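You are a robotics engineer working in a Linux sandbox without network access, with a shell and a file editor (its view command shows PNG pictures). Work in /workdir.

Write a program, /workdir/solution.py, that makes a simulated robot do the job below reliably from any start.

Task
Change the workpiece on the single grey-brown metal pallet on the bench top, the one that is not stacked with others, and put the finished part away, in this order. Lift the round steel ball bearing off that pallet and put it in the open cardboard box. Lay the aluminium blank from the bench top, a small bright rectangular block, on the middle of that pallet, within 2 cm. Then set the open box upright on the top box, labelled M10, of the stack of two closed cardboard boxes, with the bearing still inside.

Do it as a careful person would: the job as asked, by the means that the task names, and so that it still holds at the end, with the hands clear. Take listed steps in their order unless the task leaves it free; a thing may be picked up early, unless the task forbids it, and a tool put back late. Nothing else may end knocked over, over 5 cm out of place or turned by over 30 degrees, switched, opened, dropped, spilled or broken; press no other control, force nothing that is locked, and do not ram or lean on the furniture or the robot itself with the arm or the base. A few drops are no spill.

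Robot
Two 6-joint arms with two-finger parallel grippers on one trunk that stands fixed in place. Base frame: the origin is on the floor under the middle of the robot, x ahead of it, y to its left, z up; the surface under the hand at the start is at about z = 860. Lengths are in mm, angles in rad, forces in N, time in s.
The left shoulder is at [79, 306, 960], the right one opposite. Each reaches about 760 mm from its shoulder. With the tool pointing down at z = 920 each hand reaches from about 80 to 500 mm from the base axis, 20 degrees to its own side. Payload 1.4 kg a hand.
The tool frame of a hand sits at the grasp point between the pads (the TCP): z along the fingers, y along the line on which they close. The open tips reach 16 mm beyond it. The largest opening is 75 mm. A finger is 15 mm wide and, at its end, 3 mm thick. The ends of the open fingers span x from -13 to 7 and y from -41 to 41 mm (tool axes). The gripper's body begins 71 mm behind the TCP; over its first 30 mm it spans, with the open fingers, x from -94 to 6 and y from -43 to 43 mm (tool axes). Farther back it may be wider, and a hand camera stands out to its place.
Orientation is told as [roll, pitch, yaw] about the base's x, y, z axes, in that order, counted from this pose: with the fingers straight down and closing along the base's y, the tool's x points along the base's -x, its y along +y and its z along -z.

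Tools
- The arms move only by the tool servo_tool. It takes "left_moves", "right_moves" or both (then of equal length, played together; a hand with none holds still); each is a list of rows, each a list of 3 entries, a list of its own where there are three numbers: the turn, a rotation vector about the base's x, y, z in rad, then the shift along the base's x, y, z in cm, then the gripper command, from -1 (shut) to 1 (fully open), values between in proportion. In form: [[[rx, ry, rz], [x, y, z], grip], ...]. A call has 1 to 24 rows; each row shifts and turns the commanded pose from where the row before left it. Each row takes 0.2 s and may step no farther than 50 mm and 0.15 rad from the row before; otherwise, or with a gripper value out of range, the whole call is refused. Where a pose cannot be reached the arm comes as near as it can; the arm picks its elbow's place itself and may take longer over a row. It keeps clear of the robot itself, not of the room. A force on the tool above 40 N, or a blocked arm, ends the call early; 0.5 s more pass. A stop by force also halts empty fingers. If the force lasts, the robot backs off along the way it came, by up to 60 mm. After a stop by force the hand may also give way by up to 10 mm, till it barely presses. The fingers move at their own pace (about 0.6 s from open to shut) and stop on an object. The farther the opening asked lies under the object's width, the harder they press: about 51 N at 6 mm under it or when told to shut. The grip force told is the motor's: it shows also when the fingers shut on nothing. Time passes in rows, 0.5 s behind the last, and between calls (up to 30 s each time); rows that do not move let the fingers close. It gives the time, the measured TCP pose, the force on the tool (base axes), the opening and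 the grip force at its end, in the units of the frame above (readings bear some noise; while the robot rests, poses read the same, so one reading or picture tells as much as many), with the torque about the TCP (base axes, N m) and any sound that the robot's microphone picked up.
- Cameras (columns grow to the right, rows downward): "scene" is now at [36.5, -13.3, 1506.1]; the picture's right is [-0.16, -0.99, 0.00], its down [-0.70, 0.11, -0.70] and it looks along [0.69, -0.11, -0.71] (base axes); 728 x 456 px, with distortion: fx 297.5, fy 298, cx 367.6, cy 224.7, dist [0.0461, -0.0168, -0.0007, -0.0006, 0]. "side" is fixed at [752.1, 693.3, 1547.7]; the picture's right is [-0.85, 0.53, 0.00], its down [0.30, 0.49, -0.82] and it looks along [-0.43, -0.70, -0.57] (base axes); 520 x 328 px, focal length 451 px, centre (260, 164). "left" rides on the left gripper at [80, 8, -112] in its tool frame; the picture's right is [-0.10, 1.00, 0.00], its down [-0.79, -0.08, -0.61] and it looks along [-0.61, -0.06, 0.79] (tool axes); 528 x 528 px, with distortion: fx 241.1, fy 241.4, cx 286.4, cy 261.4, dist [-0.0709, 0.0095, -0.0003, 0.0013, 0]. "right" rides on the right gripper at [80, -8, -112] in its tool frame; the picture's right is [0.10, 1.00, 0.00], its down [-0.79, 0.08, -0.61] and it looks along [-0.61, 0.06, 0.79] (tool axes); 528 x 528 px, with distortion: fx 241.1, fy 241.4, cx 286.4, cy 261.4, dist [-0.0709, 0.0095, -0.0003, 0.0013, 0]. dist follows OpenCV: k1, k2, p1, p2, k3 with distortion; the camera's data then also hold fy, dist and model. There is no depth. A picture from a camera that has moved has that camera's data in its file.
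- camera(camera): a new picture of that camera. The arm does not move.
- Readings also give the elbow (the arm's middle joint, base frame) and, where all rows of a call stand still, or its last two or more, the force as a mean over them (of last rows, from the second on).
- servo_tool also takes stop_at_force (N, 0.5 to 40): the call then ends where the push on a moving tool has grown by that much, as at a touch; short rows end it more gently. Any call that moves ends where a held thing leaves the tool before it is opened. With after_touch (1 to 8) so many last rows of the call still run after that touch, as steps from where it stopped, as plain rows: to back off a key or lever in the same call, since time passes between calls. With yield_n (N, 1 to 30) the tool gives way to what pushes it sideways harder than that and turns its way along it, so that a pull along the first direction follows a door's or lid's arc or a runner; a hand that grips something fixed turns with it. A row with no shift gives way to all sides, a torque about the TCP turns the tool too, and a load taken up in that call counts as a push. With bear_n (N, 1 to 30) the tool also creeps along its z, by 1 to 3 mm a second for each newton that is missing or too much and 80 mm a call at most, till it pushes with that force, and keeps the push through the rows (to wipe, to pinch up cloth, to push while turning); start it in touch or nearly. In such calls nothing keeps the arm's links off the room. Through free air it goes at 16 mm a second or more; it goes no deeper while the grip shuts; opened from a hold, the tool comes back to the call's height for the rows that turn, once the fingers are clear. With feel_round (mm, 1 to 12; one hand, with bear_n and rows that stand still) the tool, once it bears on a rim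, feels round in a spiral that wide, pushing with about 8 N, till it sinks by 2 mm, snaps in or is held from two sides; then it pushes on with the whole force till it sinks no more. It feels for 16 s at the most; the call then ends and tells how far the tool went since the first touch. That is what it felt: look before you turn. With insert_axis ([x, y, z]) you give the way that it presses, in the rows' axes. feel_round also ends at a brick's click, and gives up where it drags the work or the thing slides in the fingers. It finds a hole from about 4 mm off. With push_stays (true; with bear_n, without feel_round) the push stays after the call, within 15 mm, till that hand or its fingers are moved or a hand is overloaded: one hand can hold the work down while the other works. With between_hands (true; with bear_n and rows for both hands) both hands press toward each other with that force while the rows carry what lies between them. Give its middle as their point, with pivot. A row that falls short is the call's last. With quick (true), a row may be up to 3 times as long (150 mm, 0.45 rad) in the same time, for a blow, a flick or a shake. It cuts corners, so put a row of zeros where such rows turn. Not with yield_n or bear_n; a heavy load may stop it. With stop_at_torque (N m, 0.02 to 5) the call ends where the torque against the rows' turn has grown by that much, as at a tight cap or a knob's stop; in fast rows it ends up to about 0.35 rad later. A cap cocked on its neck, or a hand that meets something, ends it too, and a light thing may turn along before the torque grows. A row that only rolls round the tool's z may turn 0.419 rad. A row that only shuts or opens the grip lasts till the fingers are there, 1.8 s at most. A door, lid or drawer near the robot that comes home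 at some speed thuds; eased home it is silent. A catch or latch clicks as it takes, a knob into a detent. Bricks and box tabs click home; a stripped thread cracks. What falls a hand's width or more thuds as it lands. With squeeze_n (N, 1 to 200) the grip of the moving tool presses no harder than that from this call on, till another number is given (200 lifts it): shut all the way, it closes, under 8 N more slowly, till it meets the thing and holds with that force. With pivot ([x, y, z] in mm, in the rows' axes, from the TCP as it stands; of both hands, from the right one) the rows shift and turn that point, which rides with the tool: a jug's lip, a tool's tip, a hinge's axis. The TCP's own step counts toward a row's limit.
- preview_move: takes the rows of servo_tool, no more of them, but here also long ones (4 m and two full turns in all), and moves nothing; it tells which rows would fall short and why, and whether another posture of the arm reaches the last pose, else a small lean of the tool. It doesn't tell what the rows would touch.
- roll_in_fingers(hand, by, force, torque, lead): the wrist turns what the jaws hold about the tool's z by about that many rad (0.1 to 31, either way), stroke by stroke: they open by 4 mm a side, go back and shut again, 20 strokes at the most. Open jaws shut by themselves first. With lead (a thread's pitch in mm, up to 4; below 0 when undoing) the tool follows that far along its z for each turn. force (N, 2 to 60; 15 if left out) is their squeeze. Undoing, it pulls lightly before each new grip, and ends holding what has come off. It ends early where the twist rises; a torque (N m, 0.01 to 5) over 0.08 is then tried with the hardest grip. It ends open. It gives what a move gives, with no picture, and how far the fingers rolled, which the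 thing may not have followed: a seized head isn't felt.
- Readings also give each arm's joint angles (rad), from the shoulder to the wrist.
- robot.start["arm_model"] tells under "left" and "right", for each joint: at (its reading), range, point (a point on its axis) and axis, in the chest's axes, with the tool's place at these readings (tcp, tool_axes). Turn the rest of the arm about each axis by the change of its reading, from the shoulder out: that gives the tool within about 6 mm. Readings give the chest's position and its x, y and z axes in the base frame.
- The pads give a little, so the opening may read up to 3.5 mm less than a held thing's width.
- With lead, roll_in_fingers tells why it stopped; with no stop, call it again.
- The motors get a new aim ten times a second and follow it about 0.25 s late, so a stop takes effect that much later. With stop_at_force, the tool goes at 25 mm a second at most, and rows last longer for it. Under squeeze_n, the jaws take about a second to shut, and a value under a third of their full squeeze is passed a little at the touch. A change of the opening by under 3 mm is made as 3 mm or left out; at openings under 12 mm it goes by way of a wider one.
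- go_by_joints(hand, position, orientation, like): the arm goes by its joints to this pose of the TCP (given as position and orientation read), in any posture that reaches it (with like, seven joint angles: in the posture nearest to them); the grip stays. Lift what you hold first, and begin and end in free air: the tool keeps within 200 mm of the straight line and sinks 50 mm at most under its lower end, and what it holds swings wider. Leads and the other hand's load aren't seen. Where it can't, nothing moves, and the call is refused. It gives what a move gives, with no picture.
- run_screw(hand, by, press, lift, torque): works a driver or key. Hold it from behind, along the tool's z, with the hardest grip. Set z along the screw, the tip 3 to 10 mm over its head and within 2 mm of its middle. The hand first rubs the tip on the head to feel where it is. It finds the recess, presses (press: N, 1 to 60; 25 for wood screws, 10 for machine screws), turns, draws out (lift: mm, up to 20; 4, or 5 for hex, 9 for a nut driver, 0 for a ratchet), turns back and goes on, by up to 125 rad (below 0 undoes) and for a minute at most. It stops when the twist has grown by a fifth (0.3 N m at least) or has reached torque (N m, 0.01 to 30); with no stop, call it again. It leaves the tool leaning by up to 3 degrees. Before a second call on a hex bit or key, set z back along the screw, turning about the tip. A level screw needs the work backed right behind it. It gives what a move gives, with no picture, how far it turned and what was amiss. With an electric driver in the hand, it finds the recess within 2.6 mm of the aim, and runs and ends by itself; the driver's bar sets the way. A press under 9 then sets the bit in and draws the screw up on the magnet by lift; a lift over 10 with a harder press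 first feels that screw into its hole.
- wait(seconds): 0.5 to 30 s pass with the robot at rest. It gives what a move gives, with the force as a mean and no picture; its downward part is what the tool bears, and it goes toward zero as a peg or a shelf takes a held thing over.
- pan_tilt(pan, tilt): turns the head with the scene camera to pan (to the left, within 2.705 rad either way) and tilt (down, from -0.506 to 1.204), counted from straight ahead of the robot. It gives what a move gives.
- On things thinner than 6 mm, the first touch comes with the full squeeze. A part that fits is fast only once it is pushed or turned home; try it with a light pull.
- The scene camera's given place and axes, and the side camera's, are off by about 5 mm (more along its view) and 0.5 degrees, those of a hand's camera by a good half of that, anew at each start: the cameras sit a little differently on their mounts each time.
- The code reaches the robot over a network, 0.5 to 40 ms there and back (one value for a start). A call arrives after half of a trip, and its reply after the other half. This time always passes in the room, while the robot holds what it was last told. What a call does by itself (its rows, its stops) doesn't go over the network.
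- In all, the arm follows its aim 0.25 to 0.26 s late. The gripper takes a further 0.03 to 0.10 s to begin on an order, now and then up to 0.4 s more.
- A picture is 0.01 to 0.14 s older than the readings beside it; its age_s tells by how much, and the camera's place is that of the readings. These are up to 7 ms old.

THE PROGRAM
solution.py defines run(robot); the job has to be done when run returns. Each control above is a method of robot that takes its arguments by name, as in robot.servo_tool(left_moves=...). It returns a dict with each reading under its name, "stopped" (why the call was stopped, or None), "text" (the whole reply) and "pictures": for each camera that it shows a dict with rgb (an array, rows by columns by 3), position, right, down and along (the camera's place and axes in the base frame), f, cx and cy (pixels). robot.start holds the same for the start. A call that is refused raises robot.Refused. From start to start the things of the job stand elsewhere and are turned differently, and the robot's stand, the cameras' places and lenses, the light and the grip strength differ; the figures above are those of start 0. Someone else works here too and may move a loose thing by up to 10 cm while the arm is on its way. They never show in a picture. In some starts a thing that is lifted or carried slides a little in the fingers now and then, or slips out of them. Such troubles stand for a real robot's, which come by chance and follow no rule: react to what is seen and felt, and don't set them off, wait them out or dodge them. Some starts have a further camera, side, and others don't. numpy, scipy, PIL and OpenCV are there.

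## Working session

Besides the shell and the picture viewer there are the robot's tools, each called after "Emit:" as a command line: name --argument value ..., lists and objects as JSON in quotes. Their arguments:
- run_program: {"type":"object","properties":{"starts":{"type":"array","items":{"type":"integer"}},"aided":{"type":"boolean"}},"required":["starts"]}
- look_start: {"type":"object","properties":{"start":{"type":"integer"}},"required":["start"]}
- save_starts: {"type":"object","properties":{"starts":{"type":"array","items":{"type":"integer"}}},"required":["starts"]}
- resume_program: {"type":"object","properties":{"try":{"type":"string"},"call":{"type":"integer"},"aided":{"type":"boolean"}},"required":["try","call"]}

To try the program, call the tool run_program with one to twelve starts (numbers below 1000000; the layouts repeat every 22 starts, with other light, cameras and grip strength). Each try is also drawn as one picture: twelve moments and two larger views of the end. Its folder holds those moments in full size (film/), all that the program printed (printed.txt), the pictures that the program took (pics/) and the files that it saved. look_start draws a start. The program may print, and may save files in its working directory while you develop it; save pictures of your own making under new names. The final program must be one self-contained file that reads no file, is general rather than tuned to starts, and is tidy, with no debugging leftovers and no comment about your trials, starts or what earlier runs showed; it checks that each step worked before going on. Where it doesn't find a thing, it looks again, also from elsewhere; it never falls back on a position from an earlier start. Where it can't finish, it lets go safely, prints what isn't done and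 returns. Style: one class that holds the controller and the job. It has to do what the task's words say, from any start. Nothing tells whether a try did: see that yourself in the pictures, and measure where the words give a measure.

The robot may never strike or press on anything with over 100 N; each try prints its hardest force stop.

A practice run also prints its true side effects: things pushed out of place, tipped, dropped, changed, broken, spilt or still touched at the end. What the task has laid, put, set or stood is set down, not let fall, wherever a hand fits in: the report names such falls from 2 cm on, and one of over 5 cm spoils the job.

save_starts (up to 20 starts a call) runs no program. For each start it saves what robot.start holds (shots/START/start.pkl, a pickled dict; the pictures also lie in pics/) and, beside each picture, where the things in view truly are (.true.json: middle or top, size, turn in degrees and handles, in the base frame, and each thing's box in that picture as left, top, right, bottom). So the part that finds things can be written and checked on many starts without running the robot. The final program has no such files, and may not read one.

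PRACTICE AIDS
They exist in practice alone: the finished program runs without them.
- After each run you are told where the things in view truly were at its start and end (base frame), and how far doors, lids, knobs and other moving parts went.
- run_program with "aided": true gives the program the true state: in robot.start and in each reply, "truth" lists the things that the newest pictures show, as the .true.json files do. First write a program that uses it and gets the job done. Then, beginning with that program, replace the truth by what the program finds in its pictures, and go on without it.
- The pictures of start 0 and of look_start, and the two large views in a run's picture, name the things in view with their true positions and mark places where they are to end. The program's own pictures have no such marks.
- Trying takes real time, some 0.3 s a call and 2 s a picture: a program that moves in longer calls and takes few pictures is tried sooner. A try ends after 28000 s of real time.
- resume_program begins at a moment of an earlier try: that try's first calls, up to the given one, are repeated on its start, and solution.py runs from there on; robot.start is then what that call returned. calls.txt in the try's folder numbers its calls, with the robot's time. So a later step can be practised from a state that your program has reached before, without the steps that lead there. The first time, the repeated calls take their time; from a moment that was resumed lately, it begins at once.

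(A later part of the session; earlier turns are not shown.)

```bash
cd /workdir/dev; cat p1_head.py p5_job.py
```

```text
"""Change the workpiece on the single pallet and put the finished part away.

The head camera finds the things; the hand cameras refine their places and, in the
same filter, the errors of the arms and of the camera mounts.  Every move is checked
against a model of the arm and the things, and every step is checked in a picture.
Lengths are in mm, angles in rad, poses are 4 x 4 matrices in the base frame.
"""
from types import SimpleNamespace

import cv2
import numpy as np
from scipy import ndimage
from scipy.spatial.transform import Rotation

DEG = np.pi / 180
BENCH = 860.0
BEARING_STEP, BLANK_STEP, BOX_STEP = "bearing into the box", "blank onto the pallet", "box onto the stack"
SIDES = {"left": 1, "right": -1}
FULL_OPENING = 75.0
FINGERS_DOWN = np.diag([-1.0, 1.0, -1.0])

# Arm: base turn, shoulder, elbow, wrist pitch, wrist yaw, roll.
UPPER_ARM, FOREARM, WRIST = 264.0, np.array([245.0, 0.0, 60.0]), 74.0
WRIST_TO_TCP = np.array([44.0, 0.0, 166.3])
HAND_CAMERA = np.array([80.0, 0.0, -112.0])
JOINT_LOW = np.array([-2.5, -1.5, 0.55, -1.53, -1.53, -2.05])
JOINT_HIGH = np.array([2.5, 2.05, 3.0, 1.53, 1.53, 2.05])
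JOINT_WEIGHT = np.array([1, 1, 0.5, 1, 1, 1])

# Cross sections of the hand in tool axes: z, x from, x to, and thickness or half width.
FINGER = [(16, -5, 5, 3), (0, -18, 5, 8), (-20, -34, 5, 15), (-42, -62, 5, 25),
          (-55, -95, 5, 37), (-71, -95, 5, 37)]
PALM = [(-71, -94, 6, 45), (-101, -94, 6, 45), (-102, -74, -14, 30), (-150, -74, -14, 30)]
# Outline of a finger as its own camera sees it: x, distance from the pad, z.
FINGER_INNER = [(0, 0, 16.4), (-16, 0, 1.4), (-27, 0, -13.6), (-40.5, 0, -33.6)]
FINGER_OUTER = [(3, 5.5, 12.4), (3, 8.5, -3.6), (3, 15.6, -23.6), (3, 24, -43.6)]

# Length, width and height of the things; their frames lie in the middle of their foot.
SIZES = {"top box": (200, 130, 70), "lower box": (200, 130, 70), "box": (200, 160, 80),
         "pallet": (215, 200, 32), "blank": (60, 40, 20), "bearing": (52, 52, 15)}
WALL = 4.0
PALLET_CHAMFER = 21.0
SEAL_RADII = (16.5, 22.3)

# Grasps: the lowest corner of a fingertip and the spot that pinches small things, in tool axes.
TIP, PINCH = np.array([4.0, 0.0, 16.0]), np.array([-3.0, 0.0, 8.0])
TIP_GAP = {"bearing": 2.5, "blank": 4.0}
GRIP_DEPTH = 26.0
WALL_OPENING = 44.0
CARRY_GAP = 30.0


def turn(axis, angle):
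    """Rotation matrices about axis 0, 1 or 2 for an angle or an array of angles."""
    angle = np.asarray(angle, float)
    i, j = (axis + 1) % 3, (axis + 2) % 3
    out = np.zeros(angle.shape + (3, 3))
    out[..., axis, axis] = 1
    out[..., i, i] = out[..., j, j] = np.cos(angle)
    out[..., j, i] = np.sin(angle)
    out[..., i, j] = -np.sin(angle)
    return out


def pose(place=(0, 0, 0), axes=np.eye(3)):
    place, axes = np.asarray(place, float), np.asarray(axes, float)
    out = np.zeros(np.broadcast_shapes(place.shape[:-1], axes.shape[:-2]) + (4, 4))
    out[..., :3, :3], out[..., :3, 3], out[..., 3, 3] = axes, place, 1
    return out


def tool_axes(heading, tilt):
    """Axes of a tool that closes level and leans by tilt from straight down toward heading."""
    return turn(2, heading) @ turn(1, -np.asarray(tilt)) @ FINGERS_DOWN


def nudged(frame, step):
    """The frame shifted by step[:3] and turned about its origin by step[3:]."""
    return pose(frame[:3, 3] + step[:3], Rotation.from_rotvec(step[3:]).as_matrix() @ frame[:3, :3])


def difference(start, end):
    """The step that nudges start to end."""
    spin = Rotation.from_matrix(end[:3, :3] @ start[:3, :3].T).as_rotvec()
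    return np.r_[end[:3, 3] - start[:3, 3], spin]


def near(first, second, shift, spin):
    step = difference(first, second)
    return np.linalg.norm(step[:3]) < shift and np.linalg.norm(step[3:]) < spin


def raised(frame, height):
    return pose(np.multiply.outer(height, (0, 0, 1))) @ frame


def backed_off(tool, up, back=0.0, lean=0.0):
    """Tool poses lifted by up, drawn back against their heading and leaning further by lean."""
    ahead = np.cross(tool[..., :3, 1], (0, 0, 1))
    place = tool[..., :3, 3] + np.multiply.outer(up, (0, 0, 1)) - np.asarray(back)[..., None] * ahead
    return pose(place, tool[..., :3, :3] @ turn(1, -np.asarray(lean)))


def tilt_of(frame):
    """The angle between a frame's z and the vertical, up or down."""
    return np.arccos(np.minimum(np.abs(frame[..., 2, 2]), 1))


def yaw_of(frame):
    return np.arctan2(frame[..., 1, 0], frame[..., 0, 0])


def outward(frame, points):
    """Points given in the frame, in the base frame."""
    return np.asarray(points, float) @ np.swapaxes(frame[..., :3, :3], -1, -2) + frame[..., None, :3, 3]


def inward(frame, points):
    """Points given in the base frame, in the frame."""
    return (np.asarray(points, float) - frame[..., None, :3, 3]) @ frame[..., :3, :3]


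def unit(vectors):
    return vectors / np.maximum(np.linalg.norm(vectors, axis=-1, keepdims=True), 1e-9)


def arm_base(hand):
    return np.array([60.0, 300.0 * SIDES[hand], 960.0])


def forward(hand, joints):
    """Elbow frame, wrist pitch joint, wrist frame and tool pose at these joint angles."""
    swing, shoulder, elbow, pitch, yaw, roll = np.moveaxis(joints, -1, 0)
    plane = turn(2, swing)
    at_elbow = arm_base(hand) + plane @ [20, 0, 0] + plane @ turn(1, shoulder) @ [0, 0, UPPER_ARM]
    forearm = plane @ turn(1, shoulder + elbow - np.pi / 2)
    at_pitch = at_elbow + forearm @ FOREARM
    link = plane @ turn(1, shoulder + elbow + pitch - np.pi)
    at_wrist = at_pitch + link @ [0, 0, -WRIST]
    axes = link @ turn(0, yaw) @ turn(2, roll) @ FINGERS_DOWN
    return pose(at_elbow, forearm), at_pitch, pose(at_wrist, link), pose(at_wrist + axes @ WRIST_TO_TCP, axes)


def inverse(hand, tool):
    """Joint angles for tool poses; out of reach, the elbow angle falls under its range."""
    x, y, z = np.moveaxis(tool[..., :3, 3] - tool[..., :3, :3] @ WRIST_TO_TCP - arm_base(hand), -1, 0)
    swing = np.arctan2(y, x)
    rest = turn(2, -swing) @ tool[..., :3, :3] @ FINGERS_DOWN
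    lean = np.arctan2(rest[..., 0, 2], rest[..., 2, 2])
    out, up = np.hypot(x, y) - 20 + WRIST * np.sin(lean), z + WRIST * np.cos(lean)
    lower = np.linalg.norm(FOREARM)
    cosine = (out ** 2 + up ** 2 - UPPER_ARM ** 2 - lower ** 2) / (2 * UPPER_ARM * lower)
    bend = np.arccos(np.clip(cosine, -1, 1))
    shoulder = np.arctan2(out, up) - np.arctan2(lower * np.sin(bend), UPPER_ARM + lower * np.cos(bend))
    elbow = bend + np.arctan2(FOREARM[2], FOREARM[0])
    return np.stack([swing, shoulder, elbow, np.pi + lean - shoulder - elbow,
                     np.arcsin(np.clip(-rest[..., 1, 2], -1, 1)),
                     np.arctan2(rest[..., 1, 0], rest[..., 1, 1])], -1)


def rectangle(length, width):
    return np.array([(1, 1), (-1, 1), (-1, -1), (1, -1)]) * (length / 2, width / 2)


def circle(radius, count=24):
    angles = np.arange(count) * 2 * np.pi / count
    return radius * np.c_[np.cos(angles), np.sin(angles)]


def outline(name):
    """Corners of a thing as seen from above, counter-clockwise."""
    length, width, _ = SIZES[name]
    if name == "bearing":
        return circle(length / 2)
    if name == "pallet":
        cut = 2 * PALLET_CHAMFER
        corners = np.r_[rectangle(length - cut, width), rectangle(length, width - cut)]
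        return corners[np.argsort(np.arctan2(corners[:, 1], corners[:, 0]))]
    return rectangle(length, width)


def at_height(corners, z):
    return np.c_[corners, np.full(len(corners), float(z))]


def ring(corners, z):
    points = at_height(corners, z)
    return list(zip(points, np.roll(points, -1, 0)))


def posts(corners, low, high):
    return list(zip(at_height(corners, low), at_height(corners, high)))


def edge_samples(lines, spacing, dark_side=None):
    """Rows of point, piece of edge and, where known, the direction to the edge's dark side."""
    rows = []
    for start, end in np.array(lines, float):
        count = max(1, round(np.linalg.norm(end - start) / spacing))
        for share in (np.arange(count) + 0.5) / count:
            point = start + share * (end - start)
            rows.append([point, (end - start) / count, dark_side(point) if dark_side else np.zeros(3)])
    return np.array(rows)


def model_edges(name):
    length, width, height = SIZES[name]
    corners = outline(name)
    if name == "bearing":
        inner, outer = (ring(circle(radius), height) for radius in SEAL_RADII)
        return np.r_[edge_samples(inner, 9, lambda p: unit(p * (1, 1, 0))),
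                     edge_samples(outer, 9, lambda p: unit(p * (-1, -1, 0)))]
    lines = ring(corners, height)
    if name != "pallet":
        lines += ring(corners, 0) + posts(corners, 0, height)
    if name == "box":
        inside = rectangle(length - 2 * WALL, width - 2 * WALL)
        lines += ring(inside, height) + ring(inside, WALL) + posts(inside, WALL, height)
    return edge_samples(lines, 3 if name == "blank" else 7)


def finger_edges(opening):
    rows = []
    for side in (-1, 1):
        for line, inside in ((FINGER_INNER, (0, side, 0)), (FINGER_OUTER, (0, -side, 0))):
            points = (np.array(line, float) + (0, opening / 2, 0)) * (1, side, 1)
            rows.append(edge_samples(list(zip(points, points[1:])), 2.5, lambda _, way=inside: way))
    return np.concatenate(rows)


def model_blocks(name):
    """The thing as blocks: rows of middle and half size."""
    x, y, z = np.array(SIZES[name]) / 2
    w = WALL / 2
    if name == "box":
        return np.array([[(0, 0, w), (x, y, w)]] + [[(s * (x - w), 0, z), (w, y, z)] for s in (-1, 1)]
                        + [[(0, s * (y - w), z), (x, w, z)] for s in (-1, 1)])
    if name == "pallet":
        return np.array([[(0, 0, z), (x - PALLET_CHAMFER, y, z)], [(0, 0, z), (x, y - PALLET_CHAMFER, z)]])
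    return np.array([[(0, 0, z), (x, y, z)]])


def hand_sections(opening):
    """The two fingers and the palm, each as a stack of four-cornered cross sections."""
    def section(z, x0, x1, y0, y1):
        return [(x0, y0, z), (x1, y0, z), (x1, y1, z), (x0, y1, z)]
    fingers = [[section(z, x0, x1, side * opening / 2, side * (opening / 2 + thick))
                for z, x0, x1, thick in FINGER] for side in (-1, 1)]
    palm = [section(z, x0, x1, -half, half) for z, x0, x1, half in PALM]
    return [np.array(part, float) for part in fingers + [palm]]


def hand_points(opening):
    """Points all over the fingers and the palm, in tool axes."""
    points = []
    for part in hand_sections(opening):
        for near, far in zip(part, part[1:]):
            for share in np.linspace(0, 1, int(np.abs(far - near).max() / 16) + 1, endpoint=False):
                corners = near + share * (far - near)
                points += [corners, edge_samples(list(zip(corners, np.roll(corners, 1, 0))), 22)[:, 0]]
    return np.concatenate(points)


def body_points(name):
    """Points on the foot and top outlines of a thing."""
    corners = outline(name)
    lines = ring(corners, 0) + ring(corners, SIZES[name][2])
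    return np.r_[np.array(lines)[:, 0], edge_samples(lines, 16)[:, 0]]


def distance_to(name, frame, points):
    """Distance of points from a thing; negative inside it."""
    local = (points - frame[:3, 3]) @ frame[:3, :3]
    nearest = np.inf
    for middle, half in BLOCKS[name]:
        beyond = np.abs(local - middle) - half
        nearest = np.minimum(nearest, np.linalg.norm(np.maximum(beyond, 0), axis=-1) + np.minimum(beyond.max(-1), 0))
    return nearest


def line(start, end, count):
    """Poses on the straight way from start to end, both included."""
    step = difference(start, end)
    share = np.linspace(0, 1, count)[:, None]
    return pose(start[:3, 3] + share * step[:3], Rotation.from_rotvec(share * step[3:]).as_matrix() @ start[:3, :3])


def combinations(*choices):
    return [grid.ravel() for grid in np.meshgrid(*choices, indexing="ij")]


EDGES = {name: model_edges(name) for name in SIZES}
BLOCKS = {name: model_blocks(name) for name in SIZES}
BODIES = {name: body_points(name) for name in SIZES}

# The filter's state, six numbers to a slot, and how well each is known at first.
SLOTS = ["scene mount"] + [f"{hand} {part}" for hand in SIDES for part in ("joints", "drift", "mount")] + list(SIZES)
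SLOT = {name: slice(6 * i, 6 * i + 6) for i, name in enumerate(SLOTS)}
FIRST_SPREAD = {"scene mount": (5, 5, 8, 0.6 * DEG, 0.6 * DEG, 0.6 * DEG),
                "joints": np.array([0.7, 0.7, 1.0, 2.5, 2.5, 2.0]) * DEG,
                "drift": (5, 5, 7, 0.4 * DEG, 0.4 * DEG, 0.4 * DEG),
                "mount": (3, 3, 4, 0.35 * DEG, 0.35 * DEG, 0.35 * DEG)}

DRIFT = (2, 2, 2, 0.4 * DEG, 0.4 * DEG, 0.4 * DEG)
RESTLESS = (1.5, 1.5, 0, 0, 0, 0.7 * DEG)
CREEP = (1.5, 1, 1.5, 0.8 * DEG, 1 * DEG, 0.8 * DEG)
SLIDE = (7, 1.5, 7, 2.5 * DEG, 5 * DEG, 2.5 * DEG)

# Finding: the middle and size of the searched area, and how well a thing has to suit a picture.
WORK_AREA = (600, 0), (720, 1240)
GOOD_FIT, CLEAR_GAIN = 0.55, 4.0
LEAST_WORTH = {"top box": 1.6, "box": 1.6, "pallet": 1.5, "blank": 1.55, "bearing": 1.3}
HEAD_VIEWS = [(0.0, 0.9), (-0.35, 0.75), (0.35, 0.75)]

# Moving: mm to a row, and where the hands wait and look out.
ROUNDS = 20
SLOW, STEADY, BRISK = 12.0, 22.0, 40.0
PARKS = {hand: pose((210, 490 * side, 1080), tool_axes(50 * DEG * side, 20 * DEG)) for hand, side in SIDES.items()}
LOOKOUTS = {"left": pose((330, 200, 1130), tool_axes(-25 * DEG, 35 * DEG)),
            "right": pose((330, -200, 1100), tool_axes(25 * DEG, 30 * DEG))}

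    # ------------------------------------------------------------------ handling things

    def watch(self, hand, name):
        """Look at a thing with a hand's camera; it has to be about where it was thought to be."""
        before = self.things[name]
        if name not in self.look(hand, name):
            self.gauged.discard(hand)
            raise Setback(f"the {hand} hand doesn't see the {name}")
        if np.linalg.norm((self.things[name] - before)[:3, 3]) > 22 or (
                name != "bearing" and not near(before, self.things[name], 22.0, 12 * DEG)):
            raise Setback(f"the {name} isn't where it was")

    def approach(self, hand, name, stages):
        """Go through tool poses that are meant for a thing as it is known now, and look again at each."""
        stages = np.linalg.inv(self.things[name]) @ np.array(stages)
        self.travel(hand, self.things[name] @ stages[0])
        self.watch(hand, name)
        for number, stage in enumerate(stages):
            self.way_out[hand] = list(self.things[name] @ stages[:number][::-1])
            for _ in range(3):
                if near(self.true_pose(hand), self.things[name] @ stage, 3.5, 2 * DEG):
                    break
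                self.reach(hand, self.things[name] @ stage)
                self.watch(hand, name)

    def grasp(self, hand, name, width):
        """Shut the fingers on a thing and note how it sits in them."""
        self.set_opening(hand, 0.0)
        if not max(width - 5, 0.8) < self.width(hand) < width + 4:
            self.set_opening(hand, width + 25)
            raise Setback(f"the fingers didn't shut on the {name}")
        contents = self.contents() if name == "box" else {}
        self.things = self.without(self.things, *contents)
        self.held[hand] = SimpleNamespace(
            name=name, width=self.width(hand), contents=contents, home=self.things[name],
            grip=np.linalg.inv(self.true_pose(hand)) @ self.things[name])

    def holds(self, hand):
        return self.width(hand) > 0.35 * self.held[hand].width

    def check_hold(self, hand, *wanted):
        """See that the hand still holds its thing, and how; the head helps with the box."""
        name = self.held[hand].name
        seen = self.look(hand)
        if name == "box":
            seen |= self.look("scene", *wanted)
        if not self.holds(hand) or (name == "box" and name not in seen):
            raise Setback(f"the {name} isn't in the hand as it was")

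    def release(self, hand):
        """Open the fingers; what they held is taken to rest on what is under it."""
        held, self.held[hand] = self.held[hand], None
        self.set_opening(hand, {"box": WALL_OPENING, "bearing": held.width + 13}.get(held.name, FULL_OPENING))
        frame = self.things[held.name]
        rests = [raised(frame, foot - frame[2, 3]) for foot in self.resting_heights(held.name).values()]
        self.suppose(held.name, next(rest for rest in rests if self.support_of(held.name, rest)), 5.0, 3 * DEG)
        for name, place in held.contents.items():
            self.suppose(name, self.things[held.name] @ place, 5.0, 3 * DEG)

    def set_down(self, hand, frame, foot):
        """Bring the held thing to this pose, lower it till it rests at the height foot, let go and withdraw."""
        held = self.held[hand]
        target = frame @ np.linalg.inv(held.grip)
        lowest = np.r_[outward(frame, BODIES[held.name]), outward(target, [TIP])][:, 2].min()
        target = raised(target, foot - lowest)
        self.reach(hand, raised(target, 18.0))
        self.move(hand, [raised(target, 6.0)], SLOW)
        if not self.lower_till_rest(hand, target[2, 3], target[2, 3] - 14):
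            raise Setback(f"the {held.name} finds no rest where it should")
        self.release(hand)
        if held.name == "box":
            self.way_out[hand] = [backed_off(target, 25.0, 12.0), backed_off(target, 55.0, 45.0)]
        self.withdraw(hand)

    def pick(self, name, plan):
        """Take the bearing or the blank with the right hand and lift it clear."""
        if plan.ease <= 0:
            raise Setback(f"the {name} cannot be reached")
        self.set_opening("right", plan.opening)
        self.approach("right", name, line(plan.above, plan.at, 3))
        self.grasp("right", name, plan.width)
        self.withdraw("right")
        self.check_hold("right")

    def lay(self, onto, planner):
        """Lay what the right hand holds on the bench, on the pallet or in the box, and see that it is there."""
        held, mark = self.held["right"], "box" if onto == "box" else "pallet"
        for _ in range(3):
            grip = held.grip
            plan = planner("right", self.things, grip)
            if plan.ease <= 0:
                raise Setback(f"the {onto} cannot be reached with the {held.name}")
            spot = np.linalg.inv(self.things[mark]) @ plan.at @ grip
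            self.approach("right", mark, [plan.above])
            if near(grip, held.grip, 4.0, 6 * DEG):
                break
        self.way_out["right"] = [self.true_pose("right")]
        self.set_down("right", self.things[mark] @ spot, self.resting_heights(held.name)[onto])
        self.check_rest("right", held.name, onto)

    def check_rest(self, hand, name, support):
        """See that a thing rests on its support; where it isn't seen, it has to be found anew."""
        if name not in self.look(hand, name):
            self.things = self.without(self.things, name)
        if self.support_of(name) != support:
            raise Setback(f"the {name} isn't seen to rest on the {support}")

    def carry_box(self, hand, onto, goal):
        """Carry the held box to the goal, which is given in the frame of what it is to stand on, and set it down."""
        for leg in range(5):
            self.check_hold(hand, *{onto} & set(self.things))
            frame = self.things.get(onto, np.eye(4)) @ goal
            if leg and near(self.things["box"], raised(frame, 25.0), 15.0, 5 * DEG):
                return self.set_down(hand, frame, frame[2, 3])
            way = self.carry_way(hand, self.things, np.linalg.inv(self.held[hand].grip), frame)
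            if not way:
                break
            if way[1][2, 3] > way[0][2, 3] + 60:
                way.pop()
            self.move(hand, way, STEADY)
            self.settle(hand, way[-1], 5.0)
        raise Setback("there is no free way for the box")

    def move_box(self, plan, onto):
        """Take the open box by a wall and set it down upright, on the bench or on the top box."""
        if plan.ease <= 0:
            raise Setback(f"the box cannot be taken to the {onto}")
        hand, contents = plan.hand, self.contents()
        goal = np.linalg.inv(self.things.get(onto, np.eye(4))) @ plan.goal
        at = self.things["box"] @ plan.grip
        self.set_opening(hand, WALL_OPENING)
        self.approach(hand, "box", [backed_off(at, 62.0, 35.0), at])
        self.grasp(hand, "box", WALL)
        self.way_out[hand] = []
        lifted = raised(self.true_pose(hand), 20.0)
        self.move(hand, [lifted], SLOW)
        self.settle(hand, lifted, 6.0)
        self.carry_box(hand, onto, goal)
        self.check_rest(hand, "box", onto)
        if contents:
            self.things = self.without(self.things, *set(contents) - self.look(hand, *contents))

    def put_back(self, hand):
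        """Set the held thing down where it was taken from."""
        held = self.held[hand]
        self.withdraw(hand)
        if held.name == "box":
            return self.carry_box(hand, "bench", held.home)
        self.way_out[hand] = [backed_off(held.home @ np.linalg.inv(held.grip), 70.0, 15.0)]
        self.travel(hand, self.way_out[hand][0])
        self.set_down(hand, held.home, held.home[2, 3])

    def free_hand(self, hand):
        """Put back what the hand still holds, or else let it down where it is, and get clear."""
        if self.held[hand] and self.holds(hand):
            try:
                self.put_back(hand)
            except Setback as setback:
                print("Setback:", setback)
        held = self.held[hand]
        if held:
            if self.holds(hand):
                self.lower_till_rest(hand, BENCH, BENCH)
            held.contents = {}
            self.release(hand)
            back, lean = combinations((25.0, 0.0, 45.0), (0, 10 * DEG))
            ways = backed_off(self.true_pose(hand), 50.0, back, lean)
            number, _ = self.easiest(hand, ways[:, None], lean, self.width(hand), self.things)
            self.way_out[hand] = [ways[number or 0]]
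        self.withdraw(hand)

    # ------------------------------------------------------------------ the job

    def open_steps(self):
        """The steps that aren't done, in their order."""
        placed = self.support_of("blank") == "pallet" and np.linalg.norm(
            (self.things["blank"] - self.things["pallet"])[:2, 3]) < 11
        done = {BEARING_STEP: self.support_of("bearing") == "box", BLANK_STEP: placed,
                BOX_STEP: self.support_of("box") == "top box"}
        return [step for step in done if not done[step]]

    def make_room(self, steps):
        """Where the open box stands badly for these steps, move it, or first the blank that is in its way."""
        ease = self.ease_of(self.things, steps)
        if ease > 0.75 - 0.25 * self.shifts:
            return False
        shift = self.plan_shift(self.things, steps, ease + 0.1)
        ease = shift.worth if shift else ease
        if ease < 0.7 and BEARING_STEP in steps and self.support_of("blank") == "bench":
            aside = self.plan_blank(self.things, self.plan_aside)
            rest = [step for step in steps if step != BLANK_STEP]
            if aside.ease > 0.3 and self.plan_shift(self.without(self.things, "blank"), rest, ease + 0.15):
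                self.pick("blank", aside)
                self.lay("bench", self.plan_aside)
                return True
        if shift:
            self.move_box(shift, "bench")
            self.shifts += 1
        return bool(shift)

    def work(self):
        """Look over the bench and do the next step; True when none is left."""
        self.survey()
        steps = self.open_steps()
        if not steps:
            return True
        for hand in [hand for hand in SIDES if hand not in self.gauged]:
            self.gauge(hand)
            self.park(hand)
        if self.make_room(steps):
            return False
        if steps[0] == BEARING_STEP:
            self.pick("bearing", self.plan_bearing(self.things))
            self.lay("box", self.plan_into_box)
        elif steps[0] == BLANK_STEP:
            self.pick("blank", self.plan_blank(self.things))
            self.lay("pallet", self.plan_onto_pallet)
        else:
            self.move_box(self.plan_stacking(self.things), "top box")
        return False

    def run(self):
        for hand in SIDES:
            tool = self.read_pose(hand)
            self.way_out[hand] = [raised(tool, max(BENCH + 140 - tool[2, 3], 0)), PARKS[hand]]
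        for left in reversed(range(ROUNDS)):
            try:
                for hand in SIDES:
                    self.free_hand(hand)
                    self.park(hand)
                if not left or self.work():
                    break
            except (Setback, self.robot.Refused) as setback:
                print("Setback:", setback)
        steps = self.open_steps()
        print("Not done: " + ", ".join(steps) if steps else "The job is done.")


def run(robot):
    PalletChange(robot).run()
```

```bash
cd /workdir; cat nt.sh; ./nt.sh 012_start2 | tail -120 | cut -c1-220 | head -90
```

```text
#!/bin/bash
# nt.sh RUN [from to] [all]
f=$(ls -d /workdir/runs/$1*|head -1)/notes.txt
awk -v a=${2:-0} -v b=${3:-9999} '$1>=a && $1<=b' $f | ( [ -n "$4" ] && cat || grep -v "servo" ) | sed 's/  */ /g; s/\[ /[/g' | cut -c1-190
104 179.5 look right ('blank',) | fin 0.71/422 top 0.68/140 box 0.86/1492 pal 0.96/331 bla 0.89/374 low 0.43/52 ; fin 0.71/422 top 0.68/140 box 0.86/1492 pal 0.95/331 bla 0.89/374 | bla[3 -3
107 181.7 look right ('blank',) | fin 0.70/422 top 0.69/104 box 0.92/1188 pal 0.98/393 bla 0.87/372 low 0.05/19 ; fin 0.69/422 top 0.69/104 box 0.92/1188 pal 0.99/393 bla 0.87/372 | bla[4 -3
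109 183.4 look right ('blank',) | fin 0.68/422 box 0.81/253 pal 0.97/436 bla 0.97/345 | bla[3 -1 0] 0.2s
109 183.4 GRASP right blank 40
113 187.9 look right () | fin 0.76/361 bla 0.97/233 ; fin 0.76/361 bla 0.98/234 ; fin 0.76/361 top 0.89/65 box 0.88/1389 pal 0.93/334 bla 0.97/233 low 0.34/67 ; fin 0.76/361 top 0.90/65 box 
113 187.9 LAY pallet
115 194.3 look right ('pallet',) | fin 0.86/380 bla 0.86/247 ; fin 0.86/384 bla 0.89/245 ; fin 0.86/384 box 0.88/628 pal 0.95/629 bla 0.90/245 | bla[3 -3 2] tilt 3/2 pal[4 -2 0] 1.5s
118 197.5 look right ('pallet',) | fin 0.85/384 bla 0.91/252 ; fin 0.86/384 bla 0.90/252 ; fin 0.85/384 box 0.90/564 pal 0.96/578 bla 0.90/252 | bla[3 -2 1] pal[4 -2 0] 0.7s
120 203.2 look right ('pallet',) | fin 0.86/384 bla 0.90/246 ; fin 0.86/384 bla 0.91/246 ; fin 0.86/384 box 0.90/574 pal 0.96/576 bla 0.91/246 | bla[3 -2 1] pal[4 -2 0] 0.7s
123 205.4 look right ('pallet',) | fin 0.87/385 bla 0.89/252 ; fin 0.87/385 bla 0.89/252 ; fin 0.87/385 box 0.91/570 pal 0.96/591 bla 0.89/252 | bla[3 -2 1] pal[4 -1 0] 0.7s
123 205.4 SET_DOWN right 891.9896022627723
131 212.6 RELEASE right
135 215.6 look right ('blank',) | fin 0.91/429 box 0.91/621 pal 0.93/680 bla 0.97/355 | bla[4 -2 0] 0.7s
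136 221.2 WORK
138 222.2 look scene ('top box', 'box', 'pallet', 'blank', 'bearing') | top 0.78/397 box 0.80/739 pal 0.86/247 bla 0.72/108 bea 0.96/76 low 0.59/184 | 0.2s
138 222.2 MOVE_BOX top box
141 228.6 look left ('box',) | fin 0.88/425 box 0.85/1798 pal 0.81/250 bla 0.80/85 bea 0.90/262 | box[2 -1 0] 0.6s
143 230.0 look left ('box',) | fin 0.87/422 box 0.84/1824 pal 0.81/252 bla 0.86/76 bea 0.92/273 | box[2 -1 0] 0.1s
145 231.9 look left ('box',) | fin 0.89/301 box 0.84/1096 pal 0.81/139 bla 0.67/11 | box[2 -2 0] 0.1s
145 231.9 GRASP left box 4.0
150 235.8 look left () | fin 0.64/239 box 0.91/1129 ; fin 0.64/239 box 0.91/1157 ; fin 0.64/239 box 0.91/1129 pal 0.93/169 bla 0.84/99 | box[2 -1 2] tilt 2/1 0.7s
151 235.8 look scene ('top box',) | box 0.79/122 ; box 0.82/119 ; top 0.92/178 box 0.80/122 pal 0.88/237 bla 0.74/108 low 0.63/13 | box[2 -1 2] tilt 2/1 top[1 -1 1] 0.1s
155 242.2 SETBACK own fault
155 242.2 RELEASE left
159 250.8 WORK
161 251.8 look scene ('top box', 'box', 'pallet', 'blank', 'bearing') | bea 0.95/76 ; bea 0.96/75 ; top 0.84/397 box 0.78/739 pal 0.86/247 bla 0.74/108 low 0.51/167 bea 0.96/75 ; top 0.84/39
161 251.8 PICK bearing
165 260.3 look right ('bearing',) MISS ['bearing'] | fin 0.91/428 top 0.92/295 box 0.85/2300 low 0.32/58 ; fin 0.91/428 top 0.92/295 box 0.86/2301 ; fin 0.91/428 bea 0.43/134 | bea[5 0 -4] 1
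165 260.3 SETBACK the right hand doesn't see the bearing
166 267.2 WORK
168 268.2 look scene ('top box', 'box', 'pallet', 'blank', 'bearing') | top 0.83/396 box 0.79/739 pal 0.85/247 bla 0.73/108 low 0.60/167 bea 0.96/75 | 0.2s
168 268.2 GAUGE right
170 273.5 look right () | fin 0.92/425 top 0.83/322 box 0.76/858 pal 0.88/467 bla 0.83/170 low 0.41/159 ; fin 0.92/425 top 0.83/322 box 0.77/858 pal 0.88/466 bla 0.82/172 | 2.7s
171 281.2 PICK bearing
175 288.5 look right ('bearing',) MISS ['bearing'] | fin 0.91/425 top 0.79/217 box 0.89/2432 low 0.37/45 ; fin 0.90/425 top 0.81/217 box 0.89/2431 ; fin 0.90/425 | bea[6 0 -4] 1.8s
175 288.5 SETBACK the right hand doesn't see the bearing
177 296.7 WORK
179 297.7 look scene ('top box', 'box', 'pallet', 'blank', 'bearing') | top 0.83/396 box 0.78/739 pal 0.87/247 bla 0.72/108 low 0.49/169 bea 0.96/75 ; top 0.83/396 box 0.78/739 pal 0.87/247 
179 297.7 GAUGE right
181 303.1 look right () | fin 0.93/425 top 0.83/316 box 0.77/851 pal 0.89/467 bla 0.87/195 low 0.42/150 ; fin 0.93/425 top 0.83/316 box 0.77/851 pal 0.89/467 bla 0.87/179 | 2.8s
182 310.8 PICK bearing
185 322.4 look right ('bearing',) MISS ['bearing'] | fin 0.94/425 top 0.89/245 box 0.89/2444 ; fin 0.94/425 ; fin 0.94/425 ; fin 0.94/425 bea 0.49/134 | bea[6 0 -4] 2.4s
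185 322.4 SETBACK the right hand doesn't see the bearing
187 331.1 WORK
189 332.1 look scene ('top box', 'box', 'pallet', 'blank', 'bearing') | top 0.83/396 box 0.79/739 pal 0.87/247 bla 0.71/108 low 0.47/169 bea 0.96/75 ; top 0.83/396 box 0.79/739 pal 0.87/247 
189 332.1 GAUGE right
191 337.5 look right () | fin 0.92/425 top 0.83/304 box 0.79/837 pal 0.89/465 bla 0.86/170 low 0.39/148 ; fin 0.92/425 top 0.83/303 box 0.79/837 pal 0.89/465 bla 0.86/170 | 3.2s
192 345.7 PICK bearing
196 359.2 look right ('bearing',) MISS ['bearing'] | fin 0.91/426 top 0.88/281 box 0.90/2577 low 0.40/64 ; fin 0.91/426 top 0.88/281 box 0.85/2583 | bea[5 0 -4] 1.8s
196 359.2 SETBACK the right hand doesn't see the bearing
197 366.3 WORK
199 367.3 look scene ('top box', 'box', 'pallet', 'blank', 'bearing') | top 0.85/396 box 0.79/739 pal 0.88/247 bla 0.76/108 low 0.53/167 bea 0.96/75 ; top 0.85/396 box 0.79/739 pal 0.87/247 
199 367.3 GAUGE right
201 372.8 look right () | fin 0.93/424 top 0.84/308 box 0.77/842 pal 0.89/462 bla 0.88/172 low 0.41/145 ; fin 0.93/424 top 0.84/308 box 0.77/842 pal 0.89/462 bla 0.88/172 | 3.2s
202 381.0 PICK bearing
206 393.7 look right ('bearing',) MISS ['bearing'] | fin 0.92/425 top 0.93/284 box 0.89/2197 low 0.27/61 ; fin 0.92/425 top 0.92/284 box 0.89/2196 | bea[5 0 -4] 1.8s
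206 393.7 SETBACK the right hand doesn't see the bearing
207 400.9 WORK
209 401.9 look scene ('top box', 'box', 'pallet', 'blank', 'bearing') | top 0.83/396 box 0.79/739 pal 0.86/247 bla 0.76/108 low 0.55/167 bea 0.96/75 | 0.2s
209 401.9 GAUGE right
211 407.2 look right () | fin 0.93/425 top 0.84/306 box 0.78/837 pal 0.89/463 bla 0.90/167 low 0.35/152 ; fin 0.93/425 top 0.84/306 box 0.78/837 pal 0.89/463 bla 0.90/167 | 3.5s
212 415.7 PICK bearing
216 429.6 look right ('bearing',) MISS ['bearing'] | fin 0.92/424 top 0.90/280 box 0.89/2625 low 0.38/66 ; fin 0.92/424 top 0.90/280 box 0.86/2607 | bea[6 0 -4] 2.0s
216 429.6 SETBACK the right hand doesn't see the bearing
217 436.9 WORK
219 437.9 look scene ('top box', 'box', 'pallet', 'blank', 'bearing') | top 0.85/396 box 0.79/739 pal 0.87/247 bla 0.75/108 low 0.45/169 bea 0.96/75 ; top 0.84/396 box 0.79/739 pal 0.87/247 
219 437.9 GAUGE right
221 443.3 look right () | fin 0.94/425 top 0.84/309 box 0.78/838 pal 0.92/462 bla 0.90/172 low 0.39/149 ; fin 0.94/425 top 0.84/309 box 0.78/838 pal 0.92/462 bla 0.90/172 | 2.9s
222 451.2 PICK bearing
226 458.4 look right ('bearing',) MISS ['bearing'] | fin 0.92/425 top 0.87/257 box 0.83/2579 low 0.41/63 ; fin 0.92/425 top 0.86/257 box 0.88/2589 ; fin 0.92/425 | bea[6 0 -4] 2.3s
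226 458.4 SETBACK the right hand doesn't see the bearing
227 466.2 WORK
229 467.2 look scene ('top box', 'box', 'pallet', 'blank', 'bearing') | top 0.85/396 box 0.79/739 pal 0.85/247 bla 0.74/108 low 0.46/169 bea 0.96/75 ; top 0.86/396 box 0.79/739 pal 0.86/247 
229 467.2 GAUGE right
231 472.7 look right () | fin 0.92/425 top 0.83/305 box 0.78/836 pal 0.89/460 bla 0.90/168 low 0.33/148 ; fin 0.92/425 top 0.83/305 box 0.78/836 pal 0.89/460 bla 0.90/168 | 3.2s
232 480.9 PICK bearing
236 488.3 look right ('bearing',) MISS ['bearing'] | fin 0.93/425 top 0.88/282 box 0.84/2581 low 0.34/64 ; fin 0.93/425 top 0.88/282 box 0.86/2580 | bea[6 0 -4] 1.9s
236 488.3 SETBACK the right hand doesn't see the bearing
237 495.5 WORK
239 496.6 look scene ('top box', 'box', 'pallet', 'blank', 'bearing') | top 0.84/396 box 0.78/739 pal 0.87/247 bla 0.76/108 low 0.48/169 bea 0.96/75 ; top 0.85/396 box 0.78/739 pal 0.87/247 
239 496.6 GAUGE right
241 502.0 look right () | fin 0.93/425 top 0.84/301 box 0.78/836 pal 0.89/461 bla 0.89/172 low 0.32/145 ; fin 0.93/425 top 0.84/301 box 0.78/836 pal 0.90/461 bla 0.89/172 | 3.0s
242 510.0 PICK bearing
246 522.9 look right ('bearing',) MISS ['bearing'] | fin 0.93/424 top 0.89/282 box 0.87/2344 low 0.35/60 ; fin 0.93/424 top 0.91/255 box 0.87/2344 | bea[6 0 -4] 1.7s
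246 522.9 SETBACK the right hand doesn't see the bearing
247 529.8 WORK
249 530.8 look scene ('top box', 'box', 'pallet', 'blank', 'bearing') | top 0.84/396 box 0.79/739 pal 0.90/247 bla 0.74/108 low 0.52/169 bea 0.96/75 ; top 0.84/396 box 0.78/739 pal 0.89/247 
249 530.8 GAUGE right
251 536.2 look right () | fin 0.94/425 top 0.83/306 box 0.78/842 pal 0.89/463 bla 0.88/175 low 0.38/145 ; fin 0.94/425 top 0.83/306 box 0.79/839 pal 0.89/463 bla 0.88/175 | 2.7s
252 543.9 PICK bearing
```

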